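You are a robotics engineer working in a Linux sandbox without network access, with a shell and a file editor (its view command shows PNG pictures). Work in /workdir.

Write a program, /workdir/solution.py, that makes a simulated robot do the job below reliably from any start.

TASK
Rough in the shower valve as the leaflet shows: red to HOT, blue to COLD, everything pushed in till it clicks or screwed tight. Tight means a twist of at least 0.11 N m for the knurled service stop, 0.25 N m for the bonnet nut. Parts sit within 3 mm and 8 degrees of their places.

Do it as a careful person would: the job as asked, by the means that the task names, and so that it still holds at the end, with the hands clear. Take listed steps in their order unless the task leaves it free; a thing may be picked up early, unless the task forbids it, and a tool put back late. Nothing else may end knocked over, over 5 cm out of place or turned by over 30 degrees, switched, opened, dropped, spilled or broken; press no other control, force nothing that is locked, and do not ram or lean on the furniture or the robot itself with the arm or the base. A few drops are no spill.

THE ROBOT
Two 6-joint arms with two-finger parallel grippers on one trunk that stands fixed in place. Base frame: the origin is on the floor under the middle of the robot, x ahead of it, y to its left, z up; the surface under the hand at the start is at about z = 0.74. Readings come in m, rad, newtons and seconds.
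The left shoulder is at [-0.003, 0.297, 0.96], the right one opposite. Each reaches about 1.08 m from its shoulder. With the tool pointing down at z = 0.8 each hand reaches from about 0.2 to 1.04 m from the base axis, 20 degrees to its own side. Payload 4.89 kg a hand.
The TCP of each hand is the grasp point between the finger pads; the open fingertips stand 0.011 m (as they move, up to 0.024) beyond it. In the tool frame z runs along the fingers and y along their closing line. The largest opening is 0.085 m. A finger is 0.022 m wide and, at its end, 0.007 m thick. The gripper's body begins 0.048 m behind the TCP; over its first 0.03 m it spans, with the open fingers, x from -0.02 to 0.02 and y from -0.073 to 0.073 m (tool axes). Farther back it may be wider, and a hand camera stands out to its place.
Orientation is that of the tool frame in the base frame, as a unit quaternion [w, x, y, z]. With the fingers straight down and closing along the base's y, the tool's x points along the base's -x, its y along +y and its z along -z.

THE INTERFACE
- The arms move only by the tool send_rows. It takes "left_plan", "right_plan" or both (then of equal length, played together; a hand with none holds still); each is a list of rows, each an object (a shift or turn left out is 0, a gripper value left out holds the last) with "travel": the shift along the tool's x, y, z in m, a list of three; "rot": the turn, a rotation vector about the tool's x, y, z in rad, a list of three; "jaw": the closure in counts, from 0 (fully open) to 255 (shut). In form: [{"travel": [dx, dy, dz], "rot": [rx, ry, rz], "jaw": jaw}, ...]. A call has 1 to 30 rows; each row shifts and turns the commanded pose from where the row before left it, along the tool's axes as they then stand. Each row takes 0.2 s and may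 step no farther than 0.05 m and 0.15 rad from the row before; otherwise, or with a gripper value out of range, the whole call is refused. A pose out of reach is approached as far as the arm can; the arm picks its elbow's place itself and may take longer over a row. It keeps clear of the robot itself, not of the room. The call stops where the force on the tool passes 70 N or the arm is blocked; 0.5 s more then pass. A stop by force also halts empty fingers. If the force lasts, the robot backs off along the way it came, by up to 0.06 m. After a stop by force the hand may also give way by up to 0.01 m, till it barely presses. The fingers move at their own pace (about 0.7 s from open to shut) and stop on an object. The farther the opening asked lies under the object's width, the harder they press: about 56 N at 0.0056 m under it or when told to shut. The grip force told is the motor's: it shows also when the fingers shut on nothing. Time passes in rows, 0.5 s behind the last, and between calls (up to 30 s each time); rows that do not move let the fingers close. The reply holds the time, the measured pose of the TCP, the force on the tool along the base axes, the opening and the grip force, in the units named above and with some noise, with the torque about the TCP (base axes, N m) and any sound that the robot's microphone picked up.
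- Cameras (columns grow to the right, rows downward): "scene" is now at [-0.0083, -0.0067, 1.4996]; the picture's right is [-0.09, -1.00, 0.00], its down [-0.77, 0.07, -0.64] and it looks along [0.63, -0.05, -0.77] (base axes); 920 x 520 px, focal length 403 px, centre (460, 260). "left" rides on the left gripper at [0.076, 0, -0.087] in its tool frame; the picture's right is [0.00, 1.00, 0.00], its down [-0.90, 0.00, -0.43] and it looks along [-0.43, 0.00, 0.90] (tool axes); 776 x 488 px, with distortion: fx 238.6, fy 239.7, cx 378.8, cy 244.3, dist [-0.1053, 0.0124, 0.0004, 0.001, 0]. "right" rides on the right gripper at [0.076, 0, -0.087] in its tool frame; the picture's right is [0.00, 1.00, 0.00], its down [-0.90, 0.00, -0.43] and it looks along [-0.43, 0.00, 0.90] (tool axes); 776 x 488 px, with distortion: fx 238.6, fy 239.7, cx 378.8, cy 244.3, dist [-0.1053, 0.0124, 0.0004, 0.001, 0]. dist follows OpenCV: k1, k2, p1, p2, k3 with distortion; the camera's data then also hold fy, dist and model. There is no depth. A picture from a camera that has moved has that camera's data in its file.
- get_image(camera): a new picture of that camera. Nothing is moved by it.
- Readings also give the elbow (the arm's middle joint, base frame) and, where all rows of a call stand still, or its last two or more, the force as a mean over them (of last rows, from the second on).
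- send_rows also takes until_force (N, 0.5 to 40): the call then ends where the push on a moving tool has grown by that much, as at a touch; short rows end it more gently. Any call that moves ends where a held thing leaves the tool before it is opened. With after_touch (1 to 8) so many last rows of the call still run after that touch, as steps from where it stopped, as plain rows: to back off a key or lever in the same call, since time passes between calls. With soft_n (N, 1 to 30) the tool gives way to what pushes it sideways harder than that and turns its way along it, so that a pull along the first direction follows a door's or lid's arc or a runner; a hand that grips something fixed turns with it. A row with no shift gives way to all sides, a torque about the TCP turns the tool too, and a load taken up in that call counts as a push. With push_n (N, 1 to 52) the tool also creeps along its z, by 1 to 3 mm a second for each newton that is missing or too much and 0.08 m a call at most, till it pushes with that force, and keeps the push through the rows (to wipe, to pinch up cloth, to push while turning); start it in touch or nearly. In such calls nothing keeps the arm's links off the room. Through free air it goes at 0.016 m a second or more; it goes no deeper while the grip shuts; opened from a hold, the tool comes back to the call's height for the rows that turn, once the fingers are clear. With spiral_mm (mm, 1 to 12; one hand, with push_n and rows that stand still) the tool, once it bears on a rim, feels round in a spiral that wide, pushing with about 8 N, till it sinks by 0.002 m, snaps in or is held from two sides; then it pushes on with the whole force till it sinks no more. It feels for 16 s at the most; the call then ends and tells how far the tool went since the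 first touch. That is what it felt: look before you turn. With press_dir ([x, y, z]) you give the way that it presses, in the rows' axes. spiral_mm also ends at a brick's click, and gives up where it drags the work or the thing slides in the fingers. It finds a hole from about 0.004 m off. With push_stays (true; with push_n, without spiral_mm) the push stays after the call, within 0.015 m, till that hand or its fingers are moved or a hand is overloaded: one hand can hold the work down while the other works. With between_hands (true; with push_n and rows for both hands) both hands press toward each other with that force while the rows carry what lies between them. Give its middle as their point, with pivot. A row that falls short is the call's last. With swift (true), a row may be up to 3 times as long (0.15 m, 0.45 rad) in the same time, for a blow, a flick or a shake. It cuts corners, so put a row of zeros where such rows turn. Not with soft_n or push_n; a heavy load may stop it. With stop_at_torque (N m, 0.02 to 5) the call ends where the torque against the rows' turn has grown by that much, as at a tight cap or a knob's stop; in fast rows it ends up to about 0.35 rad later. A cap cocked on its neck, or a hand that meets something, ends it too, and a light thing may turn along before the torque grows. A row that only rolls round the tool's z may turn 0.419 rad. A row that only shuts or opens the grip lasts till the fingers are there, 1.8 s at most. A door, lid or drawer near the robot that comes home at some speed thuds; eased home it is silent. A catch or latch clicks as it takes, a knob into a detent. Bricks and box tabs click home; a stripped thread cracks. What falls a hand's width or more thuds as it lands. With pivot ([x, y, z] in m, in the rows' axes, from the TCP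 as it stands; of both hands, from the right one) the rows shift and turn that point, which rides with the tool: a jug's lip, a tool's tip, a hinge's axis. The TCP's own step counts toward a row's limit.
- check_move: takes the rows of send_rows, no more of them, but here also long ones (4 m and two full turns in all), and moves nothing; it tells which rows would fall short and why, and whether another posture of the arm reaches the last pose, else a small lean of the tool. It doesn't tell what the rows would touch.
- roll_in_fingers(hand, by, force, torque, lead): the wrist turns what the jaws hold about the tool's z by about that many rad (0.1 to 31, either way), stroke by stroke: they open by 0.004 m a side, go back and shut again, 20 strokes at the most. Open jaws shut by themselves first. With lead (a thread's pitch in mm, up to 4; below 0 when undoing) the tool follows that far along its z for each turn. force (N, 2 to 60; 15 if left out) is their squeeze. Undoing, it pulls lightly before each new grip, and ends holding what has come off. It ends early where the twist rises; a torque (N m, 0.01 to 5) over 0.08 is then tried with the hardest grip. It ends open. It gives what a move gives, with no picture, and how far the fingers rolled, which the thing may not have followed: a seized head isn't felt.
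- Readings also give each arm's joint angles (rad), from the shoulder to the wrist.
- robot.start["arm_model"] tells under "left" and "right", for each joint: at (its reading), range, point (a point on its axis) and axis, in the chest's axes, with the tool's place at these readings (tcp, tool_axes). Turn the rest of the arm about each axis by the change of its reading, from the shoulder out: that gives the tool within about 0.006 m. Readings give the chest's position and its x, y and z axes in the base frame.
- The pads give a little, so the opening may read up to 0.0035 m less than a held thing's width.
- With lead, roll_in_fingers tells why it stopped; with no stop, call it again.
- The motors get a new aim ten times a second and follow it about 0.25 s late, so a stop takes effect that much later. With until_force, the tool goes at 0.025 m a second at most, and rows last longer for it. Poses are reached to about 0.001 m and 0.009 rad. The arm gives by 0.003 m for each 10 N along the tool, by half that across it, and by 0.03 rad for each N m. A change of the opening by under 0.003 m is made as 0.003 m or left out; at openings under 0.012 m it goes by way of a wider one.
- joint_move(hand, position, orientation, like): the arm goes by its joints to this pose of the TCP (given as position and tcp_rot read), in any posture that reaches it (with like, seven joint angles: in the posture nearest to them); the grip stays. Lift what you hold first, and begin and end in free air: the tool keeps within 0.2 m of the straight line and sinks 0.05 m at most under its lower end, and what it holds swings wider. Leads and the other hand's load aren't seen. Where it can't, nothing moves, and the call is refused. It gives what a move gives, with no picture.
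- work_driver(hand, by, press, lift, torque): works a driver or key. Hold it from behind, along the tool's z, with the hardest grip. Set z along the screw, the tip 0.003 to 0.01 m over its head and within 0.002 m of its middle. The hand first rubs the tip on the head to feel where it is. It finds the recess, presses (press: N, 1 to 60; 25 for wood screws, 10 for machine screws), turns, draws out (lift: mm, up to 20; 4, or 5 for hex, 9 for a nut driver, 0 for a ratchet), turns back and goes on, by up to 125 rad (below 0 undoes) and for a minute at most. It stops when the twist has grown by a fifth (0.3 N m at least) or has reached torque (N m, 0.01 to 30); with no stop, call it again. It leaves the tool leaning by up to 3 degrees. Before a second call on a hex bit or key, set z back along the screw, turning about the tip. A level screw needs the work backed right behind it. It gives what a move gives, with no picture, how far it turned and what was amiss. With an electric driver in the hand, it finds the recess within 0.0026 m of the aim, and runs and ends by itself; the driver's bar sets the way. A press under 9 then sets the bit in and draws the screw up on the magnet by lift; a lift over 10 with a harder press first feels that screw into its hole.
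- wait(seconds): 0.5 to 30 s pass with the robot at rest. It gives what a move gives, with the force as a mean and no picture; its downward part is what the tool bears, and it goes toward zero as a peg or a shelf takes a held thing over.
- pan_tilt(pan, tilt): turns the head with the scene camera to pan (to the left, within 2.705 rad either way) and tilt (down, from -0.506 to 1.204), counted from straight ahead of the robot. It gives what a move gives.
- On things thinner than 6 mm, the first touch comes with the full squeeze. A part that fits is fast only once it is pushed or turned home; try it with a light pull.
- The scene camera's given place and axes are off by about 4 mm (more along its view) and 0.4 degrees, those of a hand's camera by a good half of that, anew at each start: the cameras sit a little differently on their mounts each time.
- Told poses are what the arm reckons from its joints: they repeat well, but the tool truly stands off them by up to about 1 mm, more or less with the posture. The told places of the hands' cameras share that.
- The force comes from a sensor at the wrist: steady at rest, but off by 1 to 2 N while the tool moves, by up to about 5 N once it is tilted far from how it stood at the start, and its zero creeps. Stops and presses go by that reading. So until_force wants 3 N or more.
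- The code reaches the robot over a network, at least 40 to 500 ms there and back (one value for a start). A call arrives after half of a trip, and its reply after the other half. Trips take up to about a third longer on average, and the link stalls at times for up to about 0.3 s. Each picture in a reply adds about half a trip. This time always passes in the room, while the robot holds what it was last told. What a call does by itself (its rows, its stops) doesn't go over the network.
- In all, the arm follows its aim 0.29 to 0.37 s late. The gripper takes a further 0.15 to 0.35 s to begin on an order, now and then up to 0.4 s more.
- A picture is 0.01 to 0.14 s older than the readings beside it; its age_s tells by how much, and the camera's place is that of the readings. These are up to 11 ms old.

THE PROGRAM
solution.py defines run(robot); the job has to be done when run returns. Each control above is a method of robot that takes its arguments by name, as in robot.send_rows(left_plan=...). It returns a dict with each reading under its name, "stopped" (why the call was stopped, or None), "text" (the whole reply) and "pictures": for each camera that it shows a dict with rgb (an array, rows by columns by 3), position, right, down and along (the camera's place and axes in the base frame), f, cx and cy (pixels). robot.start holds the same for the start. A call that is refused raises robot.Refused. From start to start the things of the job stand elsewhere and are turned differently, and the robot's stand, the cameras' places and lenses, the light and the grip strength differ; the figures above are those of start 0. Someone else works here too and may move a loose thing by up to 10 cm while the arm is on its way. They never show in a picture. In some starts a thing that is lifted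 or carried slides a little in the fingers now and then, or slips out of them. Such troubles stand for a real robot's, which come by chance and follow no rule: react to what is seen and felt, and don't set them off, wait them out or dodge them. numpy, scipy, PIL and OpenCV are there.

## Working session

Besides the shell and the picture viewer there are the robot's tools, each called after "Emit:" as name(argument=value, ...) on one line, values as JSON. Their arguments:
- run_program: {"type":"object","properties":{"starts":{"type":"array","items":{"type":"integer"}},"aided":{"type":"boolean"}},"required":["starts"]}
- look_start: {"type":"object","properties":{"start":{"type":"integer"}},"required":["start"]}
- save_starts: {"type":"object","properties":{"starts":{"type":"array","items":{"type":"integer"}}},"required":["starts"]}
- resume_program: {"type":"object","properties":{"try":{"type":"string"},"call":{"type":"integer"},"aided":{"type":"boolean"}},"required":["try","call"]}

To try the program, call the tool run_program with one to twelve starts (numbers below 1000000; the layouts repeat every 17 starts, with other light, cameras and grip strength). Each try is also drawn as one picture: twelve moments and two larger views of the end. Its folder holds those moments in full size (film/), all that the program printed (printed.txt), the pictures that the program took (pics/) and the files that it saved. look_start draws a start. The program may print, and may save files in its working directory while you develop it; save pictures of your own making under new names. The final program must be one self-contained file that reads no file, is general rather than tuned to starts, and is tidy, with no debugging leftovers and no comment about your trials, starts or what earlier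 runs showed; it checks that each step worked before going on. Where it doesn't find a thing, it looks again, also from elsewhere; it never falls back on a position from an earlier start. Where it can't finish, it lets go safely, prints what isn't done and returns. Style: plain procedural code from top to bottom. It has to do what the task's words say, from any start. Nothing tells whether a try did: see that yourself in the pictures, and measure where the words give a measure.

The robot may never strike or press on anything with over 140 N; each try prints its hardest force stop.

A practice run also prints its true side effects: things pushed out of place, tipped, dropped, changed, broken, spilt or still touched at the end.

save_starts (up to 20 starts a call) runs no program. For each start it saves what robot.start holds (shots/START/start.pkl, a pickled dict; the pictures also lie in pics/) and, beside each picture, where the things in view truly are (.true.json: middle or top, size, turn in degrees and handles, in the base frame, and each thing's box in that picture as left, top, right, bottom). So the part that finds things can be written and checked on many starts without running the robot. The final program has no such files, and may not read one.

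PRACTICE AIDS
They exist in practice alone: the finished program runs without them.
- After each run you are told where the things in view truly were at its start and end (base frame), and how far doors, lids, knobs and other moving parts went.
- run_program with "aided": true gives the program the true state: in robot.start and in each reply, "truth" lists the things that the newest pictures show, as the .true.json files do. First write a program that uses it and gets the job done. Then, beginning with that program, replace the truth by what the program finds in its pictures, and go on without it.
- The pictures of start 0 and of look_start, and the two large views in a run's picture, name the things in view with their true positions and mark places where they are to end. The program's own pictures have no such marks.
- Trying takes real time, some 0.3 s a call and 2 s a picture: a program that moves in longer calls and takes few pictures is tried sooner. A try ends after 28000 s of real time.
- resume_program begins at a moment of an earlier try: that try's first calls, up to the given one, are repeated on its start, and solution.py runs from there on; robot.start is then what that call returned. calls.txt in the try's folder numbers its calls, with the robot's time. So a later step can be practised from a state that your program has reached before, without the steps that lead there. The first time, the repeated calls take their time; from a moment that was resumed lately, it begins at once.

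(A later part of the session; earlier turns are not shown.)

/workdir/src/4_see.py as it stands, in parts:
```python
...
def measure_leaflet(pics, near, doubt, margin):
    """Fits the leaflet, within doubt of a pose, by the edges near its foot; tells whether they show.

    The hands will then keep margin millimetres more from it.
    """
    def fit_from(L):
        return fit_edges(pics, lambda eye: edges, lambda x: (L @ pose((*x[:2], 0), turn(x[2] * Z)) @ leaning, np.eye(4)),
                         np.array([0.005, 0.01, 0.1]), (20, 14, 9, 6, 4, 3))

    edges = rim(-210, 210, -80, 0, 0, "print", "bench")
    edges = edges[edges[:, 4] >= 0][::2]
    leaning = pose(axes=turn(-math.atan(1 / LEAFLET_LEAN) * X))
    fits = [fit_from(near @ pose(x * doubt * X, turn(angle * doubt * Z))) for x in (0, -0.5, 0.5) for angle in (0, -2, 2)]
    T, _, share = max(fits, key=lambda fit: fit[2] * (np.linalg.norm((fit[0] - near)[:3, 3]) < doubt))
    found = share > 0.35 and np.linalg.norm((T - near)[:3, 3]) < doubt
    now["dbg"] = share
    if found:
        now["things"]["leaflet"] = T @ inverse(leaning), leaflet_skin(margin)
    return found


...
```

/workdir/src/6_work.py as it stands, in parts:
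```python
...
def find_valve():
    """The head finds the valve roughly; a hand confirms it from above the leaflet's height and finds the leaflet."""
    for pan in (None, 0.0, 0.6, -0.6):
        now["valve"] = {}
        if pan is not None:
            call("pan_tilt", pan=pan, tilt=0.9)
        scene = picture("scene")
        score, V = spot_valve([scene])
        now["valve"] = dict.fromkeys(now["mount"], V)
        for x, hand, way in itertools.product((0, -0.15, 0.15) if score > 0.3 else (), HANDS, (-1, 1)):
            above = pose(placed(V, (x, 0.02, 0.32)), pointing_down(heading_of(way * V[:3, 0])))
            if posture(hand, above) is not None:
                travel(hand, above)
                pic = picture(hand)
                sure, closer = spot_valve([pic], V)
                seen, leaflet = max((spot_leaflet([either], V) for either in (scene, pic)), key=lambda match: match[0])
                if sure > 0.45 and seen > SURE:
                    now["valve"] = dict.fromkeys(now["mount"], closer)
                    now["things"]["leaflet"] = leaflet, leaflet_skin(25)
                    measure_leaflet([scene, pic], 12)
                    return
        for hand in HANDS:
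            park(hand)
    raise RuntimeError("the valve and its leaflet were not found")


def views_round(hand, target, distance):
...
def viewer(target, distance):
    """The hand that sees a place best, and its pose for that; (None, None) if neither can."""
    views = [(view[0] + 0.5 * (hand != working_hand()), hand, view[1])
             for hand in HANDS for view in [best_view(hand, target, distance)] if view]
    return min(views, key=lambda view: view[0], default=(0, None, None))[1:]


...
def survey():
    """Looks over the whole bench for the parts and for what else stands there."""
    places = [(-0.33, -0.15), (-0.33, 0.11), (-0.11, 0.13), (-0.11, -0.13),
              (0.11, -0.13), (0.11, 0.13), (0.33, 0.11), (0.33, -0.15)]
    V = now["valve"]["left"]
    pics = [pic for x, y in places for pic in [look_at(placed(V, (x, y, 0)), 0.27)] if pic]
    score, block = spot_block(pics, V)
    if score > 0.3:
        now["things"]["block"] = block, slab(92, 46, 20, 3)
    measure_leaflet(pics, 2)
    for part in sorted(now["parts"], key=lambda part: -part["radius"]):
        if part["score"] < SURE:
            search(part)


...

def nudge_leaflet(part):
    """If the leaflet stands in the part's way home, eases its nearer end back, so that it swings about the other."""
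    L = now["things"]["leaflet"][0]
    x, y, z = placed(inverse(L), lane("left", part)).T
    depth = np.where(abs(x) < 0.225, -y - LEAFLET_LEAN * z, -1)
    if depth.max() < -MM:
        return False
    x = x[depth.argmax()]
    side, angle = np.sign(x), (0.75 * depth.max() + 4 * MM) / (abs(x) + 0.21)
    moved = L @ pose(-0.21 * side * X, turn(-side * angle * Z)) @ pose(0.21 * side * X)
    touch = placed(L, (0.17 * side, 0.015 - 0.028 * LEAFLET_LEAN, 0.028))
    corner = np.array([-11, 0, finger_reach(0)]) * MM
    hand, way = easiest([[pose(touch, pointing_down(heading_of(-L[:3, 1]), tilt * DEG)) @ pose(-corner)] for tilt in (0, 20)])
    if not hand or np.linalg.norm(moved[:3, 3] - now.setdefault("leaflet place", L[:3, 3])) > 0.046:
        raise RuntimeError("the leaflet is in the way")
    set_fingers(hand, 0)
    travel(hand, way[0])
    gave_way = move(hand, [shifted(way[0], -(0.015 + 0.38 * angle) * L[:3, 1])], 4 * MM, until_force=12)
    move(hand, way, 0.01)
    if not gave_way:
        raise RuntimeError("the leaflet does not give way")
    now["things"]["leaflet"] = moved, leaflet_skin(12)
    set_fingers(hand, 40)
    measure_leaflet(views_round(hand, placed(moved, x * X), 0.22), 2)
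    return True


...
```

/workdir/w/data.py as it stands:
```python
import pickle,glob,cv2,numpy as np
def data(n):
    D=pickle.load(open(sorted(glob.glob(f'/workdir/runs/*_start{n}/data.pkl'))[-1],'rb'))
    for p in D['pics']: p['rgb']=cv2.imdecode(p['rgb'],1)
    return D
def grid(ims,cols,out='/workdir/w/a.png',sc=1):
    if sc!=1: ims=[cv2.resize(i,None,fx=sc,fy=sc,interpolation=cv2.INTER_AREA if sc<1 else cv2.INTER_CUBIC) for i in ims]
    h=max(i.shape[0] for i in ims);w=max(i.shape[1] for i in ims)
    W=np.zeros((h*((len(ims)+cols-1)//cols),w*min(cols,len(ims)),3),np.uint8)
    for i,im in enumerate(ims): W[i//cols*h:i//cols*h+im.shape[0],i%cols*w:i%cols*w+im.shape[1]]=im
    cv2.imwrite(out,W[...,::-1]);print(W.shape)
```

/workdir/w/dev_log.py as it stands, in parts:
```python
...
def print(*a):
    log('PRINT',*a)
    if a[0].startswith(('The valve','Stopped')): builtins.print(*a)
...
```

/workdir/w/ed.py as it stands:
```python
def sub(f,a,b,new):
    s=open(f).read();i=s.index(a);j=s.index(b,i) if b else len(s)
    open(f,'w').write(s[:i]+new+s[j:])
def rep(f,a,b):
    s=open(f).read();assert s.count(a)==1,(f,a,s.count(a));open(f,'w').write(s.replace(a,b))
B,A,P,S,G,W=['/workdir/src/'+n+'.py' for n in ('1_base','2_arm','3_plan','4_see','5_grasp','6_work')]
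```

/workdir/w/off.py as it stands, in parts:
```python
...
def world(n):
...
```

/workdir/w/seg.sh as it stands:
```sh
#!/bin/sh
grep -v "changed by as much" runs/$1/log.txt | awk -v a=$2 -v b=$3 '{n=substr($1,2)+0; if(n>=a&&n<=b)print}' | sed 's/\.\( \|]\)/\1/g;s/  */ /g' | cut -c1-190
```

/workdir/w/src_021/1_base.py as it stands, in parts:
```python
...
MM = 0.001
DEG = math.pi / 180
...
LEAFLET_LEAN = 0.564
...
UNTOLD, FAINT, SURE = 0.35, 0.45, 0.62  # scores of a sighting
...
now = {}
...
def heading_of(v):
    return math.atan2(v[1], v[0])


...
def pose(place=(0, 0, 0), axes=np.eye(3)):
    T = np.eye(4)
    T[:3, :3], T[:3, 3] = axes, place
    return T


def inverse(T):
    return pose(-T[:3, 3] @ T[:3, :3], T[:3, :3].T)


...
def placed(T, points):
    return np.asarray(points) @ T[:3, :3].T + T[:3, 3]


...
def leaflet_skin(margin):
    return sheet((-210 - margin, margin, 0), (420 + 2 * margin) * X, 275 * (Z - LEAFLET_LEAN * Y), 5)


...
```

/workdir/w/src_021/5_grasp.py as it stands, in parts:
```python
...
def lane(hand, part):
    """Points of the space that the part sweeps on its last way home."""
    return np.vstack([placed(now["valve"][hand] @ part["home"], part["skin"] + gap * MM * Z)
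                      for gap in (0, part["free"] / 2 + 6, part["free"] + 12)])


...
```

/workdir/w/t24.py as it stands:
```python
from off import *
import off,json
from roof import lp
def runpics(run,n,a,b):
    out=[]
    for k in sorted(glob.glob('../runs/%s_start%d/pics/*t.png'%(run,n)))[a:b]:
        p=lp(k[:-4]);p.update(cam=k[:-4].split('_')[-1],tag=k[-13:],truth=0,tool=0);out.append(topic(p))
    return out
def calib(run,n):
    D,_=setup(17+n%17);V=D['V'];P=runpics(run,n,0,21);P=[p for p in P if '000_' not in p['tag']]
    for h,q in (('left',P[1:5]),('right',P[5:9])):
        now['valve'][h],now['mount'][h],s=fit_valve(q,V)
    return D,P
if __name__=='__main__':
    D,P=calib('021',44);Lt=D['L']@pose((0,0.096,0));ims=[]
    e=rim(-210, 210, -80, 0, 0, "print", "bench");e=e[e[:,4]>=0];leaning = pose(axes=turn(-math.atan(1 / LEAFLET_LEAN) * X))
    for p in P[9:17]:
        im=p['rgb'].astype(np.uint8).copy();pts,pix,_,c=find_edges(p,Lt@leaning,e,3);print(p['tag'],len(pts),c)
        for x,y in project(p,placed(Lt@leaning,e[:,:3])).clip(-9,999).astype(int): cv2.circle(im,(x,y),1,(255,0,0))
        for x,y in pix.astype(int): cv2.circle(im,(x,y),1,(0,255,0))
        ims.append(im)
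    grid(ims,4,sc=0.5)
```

```bash
cd /workdir && sed -n 1,115p src/1_base.py; sed -n 205,235p src/1_base.py
```

```text
"""Roughs in a shower valve, step by step as its leaflet shows.

The head camera finds the valve and the leaflet. Each hand camera then measures
the valve and its own mount, and looks over the bench for the parts. Every part
is measured from near by, gripped, looked at in the fingers, fitted by feel and
checked.

Poses are 4 x 4 matrices in metres. Shapes are listed in millimetres.
The valve's frame stands on the bench under the bore: x to HOT, y to the labels.
A part's z runs along its axis, from the end that goes on first.
"""
import itertools
import math

import cv2
import numpy as np
from scipy.spatial import cKDTree
from scipy.spatial.transform import Rotation

MM = 0.001
DEG = math.pi / 180
BENCH = 0.74
LEAFLET_LEAN = 0.564
HOVER = 70  # millimetres before a grip, for the last look
UNTOLD, FAINT, SURE = 0.35, 0.45, 0.62  # scores of a sighting
ASPECT = 5 * DEG
MOST_LEAN = 62 * DEG
X, Y, Z = np.eye(3)
HANDS = ("left", "right")
SIDE = {"left": 1, "right": -1}
OTHER = {"left": "right", "right": "left"}

# How each paint differs from the bench (see tone): brightness, redness and yellowness,
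# then the range of its colour's strength and the range of its brightness.
PAINTS = {
    "bench": (0, 0.001, 0.002, -0.08, 0.12, -0.6, 0.35),
    "board": (0.1, 0.15, 0.07, 0.08, 0.5, -3, 3),
    "pine": (0.23, 0.04, 0.05, 0.0, 0.3, 0.12, 3),
    "print": (0.5, -0.1, -0.2, 0.09, 0.55, -3, 3),
    "brass": (0, 0.12, 0.5, 0.22, 3, -3, 3),
    "bore": (-1.1, 0.15, 0.5, 0.2, 3, -3, -0.6),
    "cream": (0.5, -0.05, 0.1, 0.0, 0.4, 0, 3),
    "red": (-0.3, 0.86, -0.13, 0.35, 3, -3, 3),
    "blue": (-0.15, -0.48, -0.7, 0.46, 3, -3, 3),
    "green": (-0.3, -0.72, 0.21, 0.25, 3, -3, 3),
    "copper": (-0.4, 0.45, 0.25, 0.27, 3, -3, 3),
    "orange": (-0.2, 0.57, 0.44, 0.36, 3, -3, 3),
    "white": (0.4, -0.11, -0.2, 0.1, 0.55, -0.35, 3),
    "steel": (0, -0.08, -0.19, 0.09, 0.55, -3, 3),
    "black": (-0.67, -0.12, -0.24, 0.12, 0.55, -3, -0.15),
    "dark": (-1.6, 0.01, 0.01, -1, 3, -9, -0.5),
}
PAINT = {name: index for index, name in enumerate(PAINTS)}
TONE = np.array(list(PAINTS.values()))[:, :3]

# Outlines of turned shapes: (along the axis, radius, paint of the face that leads there).
PROFILES = {
    "stop": [(0, 0, ""), (0, 5, "brass"), (1, 6, "brass"), (13, 6, "brass"), (13, 10.8, "steel"),
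             (28, 10.8, "steel"), (29, 9.8, "steel"), (29, 0, "steel")],
    "cartridge": [(0, 0, ""), (0, 18, "white"), (41, 18, "white"), (41, 12, "white"), (54, 12, "white"),
                  (54, 5, "white"), (80, 5, "brass"), (80, 0, "brass")],
    "nut": [(13, 12.7, ""), (13, 23, "bore"), (0, 23, "bore"), (0, 27, "brass"), (17, 27, "brass"),
            (17, 12.7, "brass"), (13, 12.7, "bore")],
    "ring": [(1, 5.2, ""), (0, 6.5, "green"), (0, 12, "green"), (16, 12, "green"), (16, 6.5, "green"),
             (15, 5.2, "green"), (1, 5.2, "dark")],
    "tail": [(0, 0, ""), (0, 5.3, "brass"), (1, 6.3, "brass"), (16, 6.3, "brass"), (16, 8, "own"),
             (19.5, 8, "own"), (27, 8, "copper"), (105.5, 8, "own"), (106, 0, "own")],
    "cap": [(18, 0, ""), (18, 8.3, "dark"), (2, 8.3, "dark"), (0, 10, "white"), (0, 12.4, "white"),
            (5, 12.4, "white"), (26, 12.4, "own"), (28, 10.4, "own"), (28, 0, "own")],
    "plug": [(0, 0, ""), (0, 5.3, "brass"), (1, 6.3, "brass"), (16, 6.3, "brass"), (16, 12, "orange"),
             (39, 12, "orange"), (40, 11, "orange"), (40, 0, "orange")],
    "riser": [(0, 0, ""), (0, 5.3, "brass"), (1, 6.3, "brass"), (16, 6.3, "brass"), (16, 7.9, "copper"),
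              (103, 7.9, "copper"), (113, 1.5, "copper"), (113, 0, "copper")],
    "guard": [(0, 0, ""), (0, 45, "black"), (2, 45, "black"), (2, 32, "black"), (19.5, 32, "black"),
              (19.5, 19, "black"), (56.5, 19, "black"), (56.5, 0, "black")],
}

# ways: how it can rest, the usual way first (see resting); grips: places on its axis for the pads;
# width: the opening that holds it; bare: the fingertips keep this far above the foot of an upright part;
# free, entered: this far from home it is clear of the valve, or past every rim;
# straddle: the opening for pressing on its far end, which lies at top; twist: in N m, for a screwed part.
KINDS = {
    "stop": dict(ways=(0, -1), grips=(24.5, 20, 0), width=21.2, bare=15, free=14, entered=7, straddle=0, top=29, twist=0.22),
    "cartridge": dict(ways=(1, 0), grips=(50, 68), width=23.6, bare=43, free=38, entered=34, straddle=0, top=80, twist=0),
    "nut": dict(ways=(1, 0, -1), grips=(11,), width=53.6, bare=3.5, free=50, entered=7, straddle=32, top=17, twist=0.4),
    "ring": dict(ways=(1, 0), grips=(11,), width=23.8, bare=3.5, free=26, entered=22, straddle=13, top=16, twist=0),
    "tail": dict(ways=(0,), grips=(46, 36, 62, 80), width=15.4, bare=20, free=16, entered=12, straddle=0, top=106, twist=0),
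    "cap": dict(ways=(0, 1, -1), grips=(15, 8, 22), width=23.9, bare=6, free=18, entered=14, straddle=0, top=28, twist=0),
    "plug": dict(ways=(0, -1), grips=(32, 24, 3), width=23.2, bare=20, free=16, entered=12, straddle=0, top=40, twist=0),
    "riser": dict(ways=(0,), grips=(46, 36, 62, 80), width=15.2, bare=20, free=16, entered=12, straddle=0, top=113, twist=0),
    "guard": dict(ways=(1, 0, -1), grips=(44,), width=37.5, bare=30, free=50, entered=8, straddle=0, top=56.5, twist=0),
}

# The leaflet's order: name, kind, own paint, and the part's first end and axis when it is home.
STEPS = [
    ("service stop at COLD", "stop", "steel", (-60, 0, 54), Z),
    ("service stop at HOT", "stop", "steel", (60, 0, 54), Z),
    ("valve cartridge", "cartridge", "white", (0, 0, 40), Z),
    ("bonnet nut", "nut", "brass", (0, 0, 70), Z),
    ("limit ring", "ring", "green", (0, 0, 94), Z),
    ("red supply tail", "tail", "red", (86, 0, 42), X),
    ("blue supply tail", "tail", "blue", (-86, 0, 42), -X),
    ("blue test cap", "cap", "blue", (-174, 0, 42), -X),
    ("red test cap", "cap", "red", (174, 0, 42), X),
    ("blanking plug", "plug", "orange", (0, 40, 42), Y),
    ("copper riser", "riser", "copper", (0, -40, 42), -Y),
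    ("plaster guard", "guard", "black", (0, 0, 70), Z),
]

# What is known at present: the robot, its last readings and aims, the valve, the parts, the other things.
now = {}


# ---------------------------------------------------------------- poses and shapes

            coat += [face[10]] * len(a)
    return np.vstack(points), np.array(coat)


def sheet(corner, side_a, side_b, step):
    """Points all over a rectangle that is given in millimetres."""
    a, b = (np.linspace(0, 1, int(np.linalg.norm(side) / step) + 2)[:, None] * side for side in (side_a, side_b))
    return (corner + a[:, None] + b[None]).reshape(-1, 3) * MM


def slab(length, width, height, step):
    """Points all over the top and sides of a box that stands centred on the bench."""
    a, b, up = length * X, width * Y, height * Z
    corner = -(a + b) / 2
    return np.vstack([sheet(corner + up, a, b, step), sheet(corner, a, up, step), sheet(corner + b, a, up, step),
                      sheet(corner, b, up, step), sheet(corner + a, b, up, step)])


def leaflet_skin(margin):
    return sheet((-210 - margin, margin, 0), (420 + 2 * margin) * X, 275 * (Z - LEAFLET_LEAN * Y), 5)


def valve_skin():
    """Points all over the valve and its board, and their paints."""
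    (points, coat), board = skin(valve_faces()), slab(220, 140, 18, 3)
    x, y, _ = board.T / MM
    label = np.where(x > 0, PAINT["red"], PAINT["blue"])
    on_label = (abs(abs(x) - 60) < 24) & (abs(y - 46) < 11.5)
    return np.vstack([points, board]), np.append(coat, np.where(on_label, label, PAINT["board"]))
```

```bash
cd /workdir && python - <<'E'
exec(open('w/ed.py').read())
rep(S,'''    edges = edges[edges[:, 4] >= 0][::2]
''','''    edges = np.vstack([edges[edges[:, 4] > 0][::3], edges[edges[:, 4] == 0]])
''')
E
cd w; timeout 570 python t27.py
```

```text
019_start17 0.87 [ 1. -4.] 0.4 0.58 | True [ 0. -1.] -0.5 0.63 1.2
019_start24 0.91 [ 1. -3.] 0.1 0.65 | True [ 2. -2.] 0.1 0.52 1.3
019_start26 0.95 [ 1. -4.] 0.2 0.55 | True [ 2. -4.] 0.6 0.35 1.4
019_start27 0.85 [1. 6.] -0.1 0.6 | True [-1. -4.] 0.0 0.49 1.4
020_start17 0.87 [ 2. -6.] -0.7 0.56 | True [ 1. -0.] -0.4 0.68 1.2
020_start28 0.94 [ 3. -4.] -0.4 0.67 | True [-5. -6.] -0.6 0.42 1.3
020_start30 0.95 [-6. -2.] -0.3 0.75 | True [ 1. -1.] -0.0 0.51 1.1
020_start31 0.96 [ 4. -8.] -0.3 0.53 | True [-0. -4.] -0.1 0.59 1.3
021_start34 0.5 [ 5. -1.] -0.3 0.45
021_start35 0.9 [-2.  1.] 0.5 0.7 | True [-1. -1.] 0.1 0.7 1.5
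021_start36 0.92 [ 1. -2.] 0.3 1.0 | True [-2. -0.] 0.4 0.49 1.3
021_start37 0.59 [-3. -2.] 0.1 0.41 | True [-1. -1.] 1.0 0.48 1.4
021_start38 0.92 [-1.  1.] 0.2 0.76 | True [-1. -1.] 0.4 0.76 1.3
021_start39 0.89 [-4. -2.] -0.2 0.48 | True [1. 3.] 0.2 0.58 1.3
021_start40 0.93 [-7. -1.] 0.5 0.87 | True [-0. -1.] 0.5 0.48 1.5
021_start41 0.93 [-1. -2.] -0.2 1.0 | True [ 1. -3.] 0.1 0.72 1.3
021_start42 0.94 [-2. -2.] 0.6 0.99 | True [ 0. -2.] -0.0 0.46 1.4
021_start43 0.94 [ 0. -5.] 0.3 0.43 | False [ 0. -5.] 0.3 0.34 1.2
021_start44 0.88 [-1.  2.] -0.1 0.7 | True [-1. -5.] -0.1 0.46 1.3
021_start45 0.94 [-2. -1.] -0.5 0.52 | True [-4. -5.] -0.3 0.45 1.2
```

```bash
cd /workdir && cat src/5_grasp.py; cd w; cat > t28.py <<'E'
from off import *
for n in range(17,33):
    D,_=world(n);L=D['L']@pose((0,0.096,0))
    part=now['parts'][10]
    x, y, z = placed(inverse(L), lane("left", part)).T
    depth = np.where(abs(x) < 0.225, -y - LEAFLET_LEAN * z, -1)
    print(n,round(depth.max()/MM),((inverse(D['V'])@L)[:2,3]/MM).round(),round(heading_of((inverse(D['V'])@L)[:,0])/DEG))
E
python t28.py
```

```text
# ---------------------------------------------------------------- choosing grips

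def backed(T, by):
    return shifted(T, -by * MM * T[:3, 2])


def pinches(part, T):
    """Ways to hold a resting part, as (cost, place on its axis, tool axes, sideways shift of the pads).

    With a shift of None, tilted pads take it by their lower corner.
    """
    tilts = np.array([0, 15, -15, 30, -30, 45, -45, 55, -55]) * DEG
    axis, found = T[:3, 2], []
    across = level(heading_of(axis) + 90 * DEG)
    shifts = (None, 0) if part["tumbled"] else (None,)
    for roll in range(0, 360, 10 if lies(T) else 15):
        closing = turn(roll * DEG * axis) @ across
        down = closing * closing[2] - Z
        if abs(closing[2]) < (0.55 if part["tumbled"] else 0.2):
            found += [(0.3 * rank + 3.5 * abs(closing[2]) + 0.3 * (shift == 0), along * MM,
                       axes_along(turn(tilt * closing) @ down, closing), shift)
                      for (rank, along), tilt, shift in itertools.product(enumerate(part["grips"]), tilts, shifts)]
    if part["length"] < 0.05 and abs(axis[2]) < 0.55:
        down = axis * axis[2] - Z
        found += [(0.6 + 0.03 * abs(shift), part["length"] / 2, axes_along(turn(tilt * axis) @ down, way * axis), shift)
                  for way, tilt, shift in itertools.product((1, -1), tilts[:5], (0, 7, -7))]
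    return found


def grips(hand, part, T):
    """The pinches that this hand has room for, best first: its pose, the part's pose in it, and the openings."""
    tree = surroundings(hand, part)
    floor = T[2, 3] + part["bare"] * MM * T[2, 2] if T[2, 2] > 0.7 else now["valve"][hand][2, 3] + 2 * MM
    found = []
    for cost, along, axes, side in pinches(part, T):
        point, down = placed(T, along * Z), -axes[2]
        below = min(10, (point[2] - floor) / MM - (part["width"] / 2 + 11) * abs(down[1]) * (floor < BENCH + 0.01))
        if side is None:
            side = np.sign(down[0]) * max(0, 11 - below / (2 * abs(down[0]) + 1e-6))
        depth = (below - 11 * abs(down[0]) + side * down[0]) / down[2]
        tips = pose(point - axes @ (side, 0, -depth) * MM, axes)
        x, y, z = placed(inverse(tips) @ T, part["skin"]).T / MM
        surely, width = (2 * abs(y[(abs(x) < 11 + margin) & (z < margin)]).max(initial=0) - 0.5 for margin in (-2, 1.5))
        W = backed(tips, finger_reach(width))
        for spare in (13, 7) if below > 2 and max(8, width - 1) < surely < 70 else ():
            poses = [W, backed(W, 25), backed(W, HOVER), shifted(W, 0.02 * Z), shifted(W, 0.04 * Z)]
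            awkward = strain(hand, poses, width + spare, tree, 2 * MM)
            if awkward < math.inf:
                cost += awkward + lean_of(W) ** 2 + 0.1 * (13 - spare) + 0.2 * max(0, 5 - below)
                found.append(dict(cost=cost, hand=hand, tool=W, grip=inverse(W) @ T, shut=width, open=width + spare))
                break
    return sorted(found, key=lambda plan: plan["cost"])


def homes(hand, part):
    """The part's poses on the valve; all but the cartridge may be rolled about their axis."""
    rolls = [0] if part["kind"] == "cartridge" else range(0, 360, 15)
    return [rolled(now["valve"][hand] @ part["home"], roll * DEG) for roll in rolls]


def transfer(hand, tree, choices, goals, approach):
    """Of the grips to choose from, the cheapest that brings the part along approach into one of the goals, or None."""
    best, least, known = None, math.inf, {}
    for plan in choices:
        for goal in goals if plan["cost"] < least else ():
            end = goal @ inverse(plan["grip"])
            cost = plan["cost"] + lean_of(end) ** 2
            if lean_of(end) < MOST_LEAN and cost < least:
                key = (round(plan["open"]), *np.round(end, 3).flat)
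                if key not in known:
                    known[key] = strain(hand, [end, shifted(end, approach), backed(end, 50)], plan["open"], tree, 1.5 * MM)
                if cost + known[key] < least:
                    least = cost + known[key]
                    best = dict(plan, cost=least, goal=goal)
    return best


def plan_home(hand, part, choices):
    goals = homes(hand, part)
    plan = transfer(hand, surroundings(hand, part), choices, goals, goals[0][:3, 2] * (part["free"] + 12) * MM)
    return plan and dict(plan, home=True)


def cheapest(plans, favoured):
    return min(filter(None, plans), key=lambda plan: plan["cost"] + 0.4 * (plan["hand"] != favoured), default=None)


def free_spots(hand, part):
    """Places on the bench with room for the part and the fingers, away from its edge and the other parts' lanes."""
    lanes = [lane(hand, other) for other in now["parts"] if not other["done"]]
    taken = cKDTree(np.vstack([surroundings(hand, part).data, *lanes])[:, :2])
    lattice = np.array([(x, y, 0) for x in np.arange(-0.32, 0.33, 0.02) for y in np.arange(-0.19, 0.14, 0.02)])
    spots = placed(now["valve"][hand], lattice)
    room = taken.query(spots[:, :2])[0] - max(part["length"] / 2, part["radius"])
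    reach = np.linalg.norm((spots - now["arm"]["base"] * (1, SIDE[hand], 1))[:, :2], axis=1)
    chosen = []
    for k in np.argsort(abs(reach - 0.65) + 2 * np.maximum(lattice[:, 1], 0) - 12 * np.minimum(room, 0.045)):
        if room[k] > 0.012 and all(np.linalg.norm(spots[k] - spot) > 0.09 for spot in chosen):
            chosen.append(spots[k])
    return chosen[:5]


def lane(hand, part):
    """Points of the space that the part sweeps on its last way home."""
    return np.vstack([placed(now["valve"][hand] @ part["home"], part["skin"] + gap * MM * Z)
                      for gap in (0, part["free"] / 2 + 6, part["free"] + 12)])


def best_of_each(plans, sort):
    """The cheapest plan of each sort, cheapest first."""
    best = {}
    for plan in sorted(plans, key=lambda plan: plan["cost"]):
        best.setdefault(tuple(np.round(sort(plan), 1)), plan)
    return list(best.values())


def set_downs(hand, part, choices, way):
    """Plans that set the part down on a free spot in one way of resting, best first."""
    options = []
    for choice in choices:
        for roll in range(0, 360, 360 if way else 15 if abs(choice["grip"][1, 2]) > 0.7 else 180):
            roll = roll * DEG - heading_of(choice["grip"][1])
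            end = rolled(resting(part, (0, 0), 0, way), roll) @ inverse(choice["grip"])
            if lean_of(end) < MOST_LEAN and lowest(end, hand_balls(choice["shut"])) > BENCH + 1.5 * MM:
                options.append(dict(cost=choice["cost"] + lean_of(end) ** 2, choice=choice, roll=roll))
    options = best_of_each(options, lambda option: option["choice"]["grip"][:3, 2])[:3]
    tree, plans = surroundings(hand, part), []
    for (rank, spot), heading, option in itertools.product(enumerate(free_spots(hand, part)), range(0, 360, 60), options):
        goal = shifted(resting(part, spot, heading * DEG, way), (now["valve"][hand][2, 3] - BENCH) * Z)
        plan = transfer(hand, tree, [option["choice"]], [rolled(goal, option["roll"])], 0.03 * Z)
        if plan:
            plans.append(dict(plan, home=False, cost=plan["cost"] + 0.15 * rank))
    return best_of_each(plans, lambda plan: plan["goal"][:2, 2:].flat)


def plan_set_down(hand, part, choices):
    """A plan to set the part down, if possible in its usual way and so that it can be taken home from there."""
    for rank, way in enumerate(part["ways"]):
        plans = [dict(plan, cost=plan["cost"] + 3 * rank) for plan in set_downs(hand, part, choices, way)]
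        for plan in plans[:0 if way else 8]:
            onward = plan_home(hand, part, grips(hand, part, plan["goal"]))
            if onward and onward["cost"] < 1.8:
                return plan
        if plans:
            return plans[0]
    return None


def plan_direct(part, favoured):
    if part["kind"] == "cartridge" and lies(part["pose"]):
        return None
    return cheapest([plan_home(hand, part, grips(hand, part, part["pose"])) for hand in HANDS], favoured)


def plan_aside(part, favoured):
    choices = {hand: grips(hand, part, part["pose"]) for hand in HANDS}
    return cheapest([plan_set_down(hand, part, choices[hand]) for hand in HANDS if choices[hand]], favoured)


def can_be_gripped(part):
    return any(grips(hand, part, part["pose"]) for hand in HANDS)


def supposing(part, T, test, *arguments):
    """What the test would give if the part were at T, or gone if T is None."""
    actual, part["pose"] = part["pose"], T
    result = test(*arguments)
    part["pose"] = actual
    return result


def hindrance(part, hand):
    """A loose part that is in this one's way, or that this one would shut in; None if there is none."""
    home = now["valve"][hand] @ part["home"]
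    last_way = cKDTree(lane(hand, part)[:, :2])
    others = [other for other in loose_parts() if other is not part and other["pose"] is not None]
    gaps = [last_way.query(placed(other["pose"], other["skin"])[:, :2])[0].min() for other in others]
    for other, gap in zip(others, gaps):
        if gap < 5 * MM or (gap < 0.06 and not supposing(part, home, can_be_gripped, other) and can_be_gripped(other)):
            return other
    if plan_direct(part, hand) is None:
        for other, gap in zip(others, gaps):
            near = gap < 0.07 or np.linalg.norm(middle(other, other["pose"]) - middle(part, part["pose"])) < 0.1
            if near and supposing(other, None, plan_direct, part, hand) and can_be_gripped(other):
                return other
    if not can_be_gripped(part):
        own = cKDTree(placed(part["pose"], part["skin"]))
        gaps = [own.query(placed(other["pose"], other["skin"]))[0].min() for other in others]
        return next((others[k] for k in np.argsort(gaps) if gaps[k] < 0.035 and can_be_gripped(others[k])), None)
    return None
17 -102 [ -74. -255.] -4
18 -59 [  71. -226.] -7
19 -105 [  38. -261.] 3
20 -46 [ 104. -228.] -13
21 -88 [  16. -246.] 0
22 -80 [  30. -235.] 7
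23 -84 [ -74. -236.] -5
24 -70 [  73. -217.] 9
25 -27 [ -69. -186.] 1
26 -26 [ -79. -186.] 1
27 49 [ 104. -112.] -2
28 -86 [  -3. -245.] 4
29 -70 [-131. -237.] 4
30 -45 [ -67. -215.] 10
31 -60 [-142. -234.] 6
32 -90 [ -41. -241.] -13
```

```bash
cd /workdir && python - <<'E'
exec(open('w/ed.py').read())
rep(S,'''    now["dbg"] = share
''','')
rep(W,'''                if sure > 0.45 and seen > SURE:
                    now["valve"] = dict.fromkeys(now["mount"], closer)
                    now["things"]["leaflet"] = leaflet, leaflet_skin(25)
                    measure_leaflet([scene, pic], 12)
                    return
''','''                if sure > FAINT and seen > 0.3:
                    now["valve"] = dict.fromkeys(now["mount"], closer)
                    if seen > SURE:
                        now["things"]["leaflet"] = leaflet, leaflet_skin(25)
                    if measure_leaflet([scene, pic], leaflet, 0.05, 12) or seen > SURE:
                        return
''')
rep(W,'''    measure_leaflet(pics, 2)
''','''    measure_leaflet(pics, now["things"]["leaflet"][0], 0.03, 2)
''')
rep(W,'''def nudge_leaflet(part):
    """If the leaflet stands in the part's way home, eases its nearer end back, so that it swings about the other."""
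    L = now["things"]["leaflet"][0]
    x, y, z = placed(inverse(L), lane("left", part)).T
    depth = np.where(abs(x) < 0.225, -y - LEAFLET_LEAN * z, -1)
    if depth.max() < -MM:
        return False
    x = x[depth.argmax()]
''','''def look_at_leaflet(x):
    """Measures the leaflet from near this place along its foot."""
    L = now["things"]["leaflet"][0]
    hand, _ = viewer(placed(L, x * X), 0.22)
    pics = hand and views_round(hand, placed(L, x * X), 0.22)
    if not (pics and measure_leaflet(pics, L, 0.03, 2)):
        now["things"]["leaflet"] = L, leaflet_skin(2)


def nudge_leaflet(part):
    """If the leaflet stands in the part's way home, eases its nearer end back, so that it swings about the other."""
    L, cover = now["things"]["leaflet"]
    x, y, z = placed(inverse(L), lane("left", part)).T
    depth = np.where(abs(x) < 0.225, -y - LEAFLET_LEAN * z, -1)
    x, margin = x[depth.argmax()], cover[0, 1]
    if depth.max() < MM - margin:
        return False
    if margin > 3 * MM:
        look_at_leaflet(x)
        return True
''')
rep(W,'''    measure_leaflet(views_round(hand, placed(moved, x * X), 0.22), 2)
''','''    look_at_leaflet(x)
''')
E
sh w/seg.sh 021_start41 150 176; cat w/dev_log.py
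```

```text
#152 push 48 gap -0.1 F [-1.6 0.8 4.5]
#157 shows_at valve cartridge 0.67 [ 0.1 -2.1 0.4] 0 -135.0
#169 send_rows stops so far: 1, the hardest at 70 N | stopped in row 3 (right hand): the force on the tool passed its limit at 70 N (the readings are from after the stop); the commanded pose
#169 push 47 gap 0.4 F [ 0.4 -1.8 3.6]
#170 send_rows stops so far: 1, the hardest at 70 N
#170 press_end 0.4
#170 do_step DONE valve cartridge 646 cpu 64
#171 send_rows stops so far: 1, the hardest at 70 N
#172 look_closely bonnet nut 0.99 [ -3 144 9] 1.0 err [-0 0 0.1]
#172 pick_up right home cost 0.0 lean 0/0 w 53.5+13
#173 send_rows stops so far: 1, the hardest at 70 N
#174 send_rows stops so far: 1, the hardest at 70 N
#176 send_rows stops so far: 1, the hardest at 70 N

import pickle,time,builtins,traceback
np.set_printoptions(suppress=True,precision=1,linewidth=200)
DEV=dict(n=0,truth=None,held=[],exam=[],last={},busy=set())
def log(*a):
    with open('log.txt','a') as f: builtins.print('#%d'%DEV['n'],*a,file=f)
def print(*a):
    log('PRINT',*a)
    if a[0].startswith(('The valve','Stopped')): builtins.print(*a)
def _uv(c): return (placed(inverse(now['valve']['left']),c)/MM).round() if now['valve'] else c
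_call=call
def call(control,**a):
    DEV['n']+=1
    r=_call(control,**a)
    if control=='get_image':
        DEV['truth']=r.get('truth');DEV['raw']=r['pictures'][a['camera']]
        for t in DEV['truth'] or []:
            c=np.array(t['centre']);old=DEV['last'].setdefault(t['name'],[])
            if all(np.linalg.norm(c-o)>0.0025 for o in old):
                if len(old)>('stop' in t['name']) and _uv(c)[0]<520 and not any(b in t['name'] for b in DEV['busy']): log('MOVED',t['name'],_uv(old[-1]),'->',_uv(c),t.get('tilt'),t['yaw'])
                old.append(c)
    odd=[l for l in r['text'].splitlines() if not l.startswith(('left_','right_','time_s','chest','head pan')) and 'joints allow' not in l and l.strip()]
    if odd and control!='get_image': log('   ',control,' | '.join(odd)[:300])
    return r
_picture=picture
def picture(c):
    p=_picture(c);p['truth']=DEV['truth'];return p
def _wrap(name,show):
    f=globals()[name]
    def g(*a,**k):
        r=f(*a,**k)
        s=show(r,*a,**k)
        if s is not None: log(name,*s)
        return r
    globals()[name]=g
def _tn(part): return part['name'] if part['kind']!='stop' else 'stop'
def _truth(part,near,truth=None):
    ts=[t for t in truth or DEV['truth'] or [] if _tn(part) in t['name']]
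    return min(ts,key=lambda t:np.linalg.norm(t['centre']-near)) if ts else None
def _held(r,hand):
    part,grip=now['held'][hand];g=r[0];W=tool(hand);t=_truth(part,W[:3,3])
    DEV['held'].append(dict(raw=dict(DEV['raw'],rgb=cv2.imencode('.png',DEV['raw']['rgb'])[1]),name=part['name'],grip=grip,tool=W,hand=hand,truth=t,mount=now['mount'][hand],V=now['valve'][hand],w=opening(hand),n=DEV['n']))
    return 'mid',(middle(part,g)-middle(part,grip))/MM,'rot',round(rotvec_of(g[:3,:3]@grip[:3,:3].T)[1]/DEG,1),round(r[1],2),'true',*(((placed(inverse(W),t['centre'])-middle(part,grip))/MM,t.get('tilt')) if t else ())
def _there(r,pic,part,T):
    t=_truth(part,middle(part,T));return part['name'],r and round(float(r),2),*((placed(inverse(T),t['centre'])/MM-Z*part['length']/2/MM,t.get('tilt'),t['yaw']) if t else ())
def _state(): return dict(valve=now['valve'],mount=now['mount'],things={k:v[0] for k,v in now['things'].items()},parts=[{k:p[k] for k in('pose','score','tumbled','on_valve','done')} for p in now['parts']])
def _exam(r,pics,part,place):
    t=_truth(part,place,[t for p in pics for t in p['truth'] or []])
    pickle.dump(dict(_state(),name=part['name'],place=place,truth=t,found=r,pics=[dict(p,rgb=cv2.imencode('.png',p['rgb'].astype(np.uint8))[1]) for p in pics]),open('exam%03d.pkl'%DEV['n'],'wb'))
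    return part['name'],'at',_uv(place),'%.2f %.2f'%now['last fit'],*((_uv(middle(part,r)),round(math.acos(np.clip(r[2,2],-1,1))/DEG)) if r is not None else ('none',)),'true',*((_uv(t['centre']),t.get('tilt')) if t else ())
_wrap('measure_held',_held);_wrap('shows_at',_there);_wrap('measure_anyhow',_exam)
for _n in('spot_valve','spot_leaflet','spot_block'): _wrap(_n,lambda r,*a:(round(float(r[0]),2),r[1][:2,3]/MM,round(heading_of(r[1][:,0])/DEG)))
def _leaf(r,pics,m):
    L,sk=now['things']['leaflet'];t=[t for p in pics for t in p['truth'] or [] if 'leaf' in t['name']]
    D=t and inverse(pose([*t[0]['centre'][:2],BENCH],turn(Z*(t[0]['yaw']+180)*DEG))@pose((0,0.096,0)))@L
    return _uv(L[:3,3]),'margin',round(sk[0,1]/MM),*(('err',D[:2,3]/MM,round(heading_of(D[:,0])/DEG,1)) if t else ())
_wrap('measure_leaflet',_leaf)
_wrap('fit_valve',lambda r,*a:(r[0][:3,3]/MM,r[1][:3,3]/MM,round(r[2],2)))
_wrap('push',lambda r,hand,grip,home,idle,n,s:(round(r),'gap',round(gap_to(hand,grip,home),1),'F',(force(hand)-idle)@home[:3,:3]))
_wrap('press_end',lambda r,*a:(round(r,1),));_wrap('screw_down',lambda r,*a:(r,))
def _close(r,part):
    t=_truth(part,middle(part,part['pose']))
    return part['name'],round(part['score'],2),_uv(middle(part,part['pose'])),round(part['pose'][2,2],1),'T'*part['tumbled'],*(('err',(middle(part,part['pose'])-t['centre'])/MM) if t else ())
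_wrap('look_closely',_close)
_pick=pick_up
def pick_up(part,p,pics):
    DEV['busy']={_tn(part)}
    log('pick_up',p['hand'],'home' if p['home'] else 'ASIDE %s %.1f'%(_uv(middle(part,p['goal'])),p['goal'][2,2]),'cost %.1f lean %d/%d w %.1f+%d'%(p['cost'],lean_of(p['tool'])/DEG,lean_of(p['goal']@inverse(p['grip']))/DEG,p['shut'],p['open']-p['shut']))
    DEV['plan']=p
    _pick(part,p,pics)
_let=let_go
def let_go(hand,width):
    if traceback.extract_stack()[-2].name=='pick_up': log('  let go at',(inverse(DEV['plan']['tool'])@tool(hand))[:3,3]/MM,'w',opening(hand))
    _let(hand,width)
_wrap('search',lambda r,part:(part['name'],r))
_wrap('survey',lambda r:([round(float(p['score']),2) for p in now['parts']],))
_wrap('do_step',lambda r,part:('DONE',part['name'],round(now['readings']['time_s']),'cpu',round(time.process_time())))
_run=run
def run(robot):
    try: _run(robot)
    except Exception: log(traceback.format_exc());raise
    finally: pickle.dump(DEV['held'],open('held.pkl','wb'))
```

```bash
cd /workdir && sed -n 160,176p runs/021_start41/calls.txt | cut -c1-260; grep -h -A1 "push .* gap" runs/021*/log.txt | grep -B1 press_end | grep push | awk '$3>20' | head -30; grep -h "push" runs/021*/log.txt | awk '$3>38' | head -40
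```

```text
160 631.8 s send_rows
161 633.3 s send_rows
162 634.8 s send_rows
163 636.3 s send_rows
164 637.6 s send_rows
165 638.9 s send_rows
166 640.4 s send_rows
167 641.5 s send_rows
168 642.6 s send_rows
169 643.9 s send_rows
170 645.8 s send_rows
171 648.7 s send_rows
172 649.0 s get_image
173 656.5 s send_rows
174 658.4 s send_rows
175 658.7 s get_image
176 660.1 s send_rows
#293 push 55 gap -0.4 F [ 1.1 -0.4  7.1]
#218 push 51 gap 0.3 F [-0.6  1.5  6.1]
#201 push 52 gap 0.4 F [-2.1  1.3  4.4]
#216 push 53 gap -0.2 F [-1.   1.8  4.9]
#181 push 48 gap 0.1 F [-0.3 -1.4  6.1]
#219 push 52 gap -0.0 F [ 0.4 -0.1  5.8]
#163 push 49 gap 0.4 F [ 1.6 -0.4  6.5]
#169 push 54 gap 0.4 F [ 0.2 -0.4  5.6]
#169 push 48 gap 0.9 F [-0.2 -0.9  6.3]
#181 push 49 gap 0.0 F [-0.9  1.   3.1]
#210 push 47 gap 0.8 F [-0.3  0.1  3.8]
#275 push 48 gap -0.7 F [ 1.5 -1.2  5.6]
#293 push 55 gap -0.4 F [ 1.1 -0.4  7.1]
#201 push 46 gap -0.7 F [ 0.8 -1.1  4.6]
#218 push 51 gap 0.3 F [-0.6  1.5  6.1]
#182 push 48 gap -0.2 F [-20.4   6.7   8.8]
#201 push 52 gap 0.4 F [-2.1  1.3  4.4]
#201 push 50 gap -1.4 F [ 0.4 -1.9  6.6]
#216 push 53 gap -0.2 F [-1.   1.8  4.9]
#163 push 50 gap -0.5 F [2.1 1.7 5.3]
#181 push 48 gap 0.1 F [-0.3 -1.4  6.1]
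#202 push 49 gap -0.4 F [-3.5  0.7  5.6]
#219 push 52 gap -0.0 F [ 0.4 -0.1  5.8]
#147 push 48 gap -0.6 F [ 0.6 -0.1  4.8]
#163 push 49 gap 0.4 F [ 1.6 -0.4  6.5]
#152 push 48 gap -0.1 F [-1.6  0.8  4.5]
#169 push 47 gap 0.4 F [ 0.4 -1.8  3.6]
#151 push 46 gap -1.1 F [-2.3  2.   4.7]
#169 push 54 gap 0.4 F [ 0.2 -0.4  5.6]
#153 push 48 gap -0.0 F [ 0.8 -1.3  4.5]
#169 push 48 gap 0.9 F [-0.2 -0.9  6.3]
#165 push 47 gap -1.4 F [-3.3 -0.7  4.2]
#181 push 49 gap 0.0 F [-0.9  1.   3.1]
#194 push 47 gap -0.4 F [-0.8  2.5  4.7]
#210 push 47 gap 0.8 F [-0.3  0.1  3.8]
```

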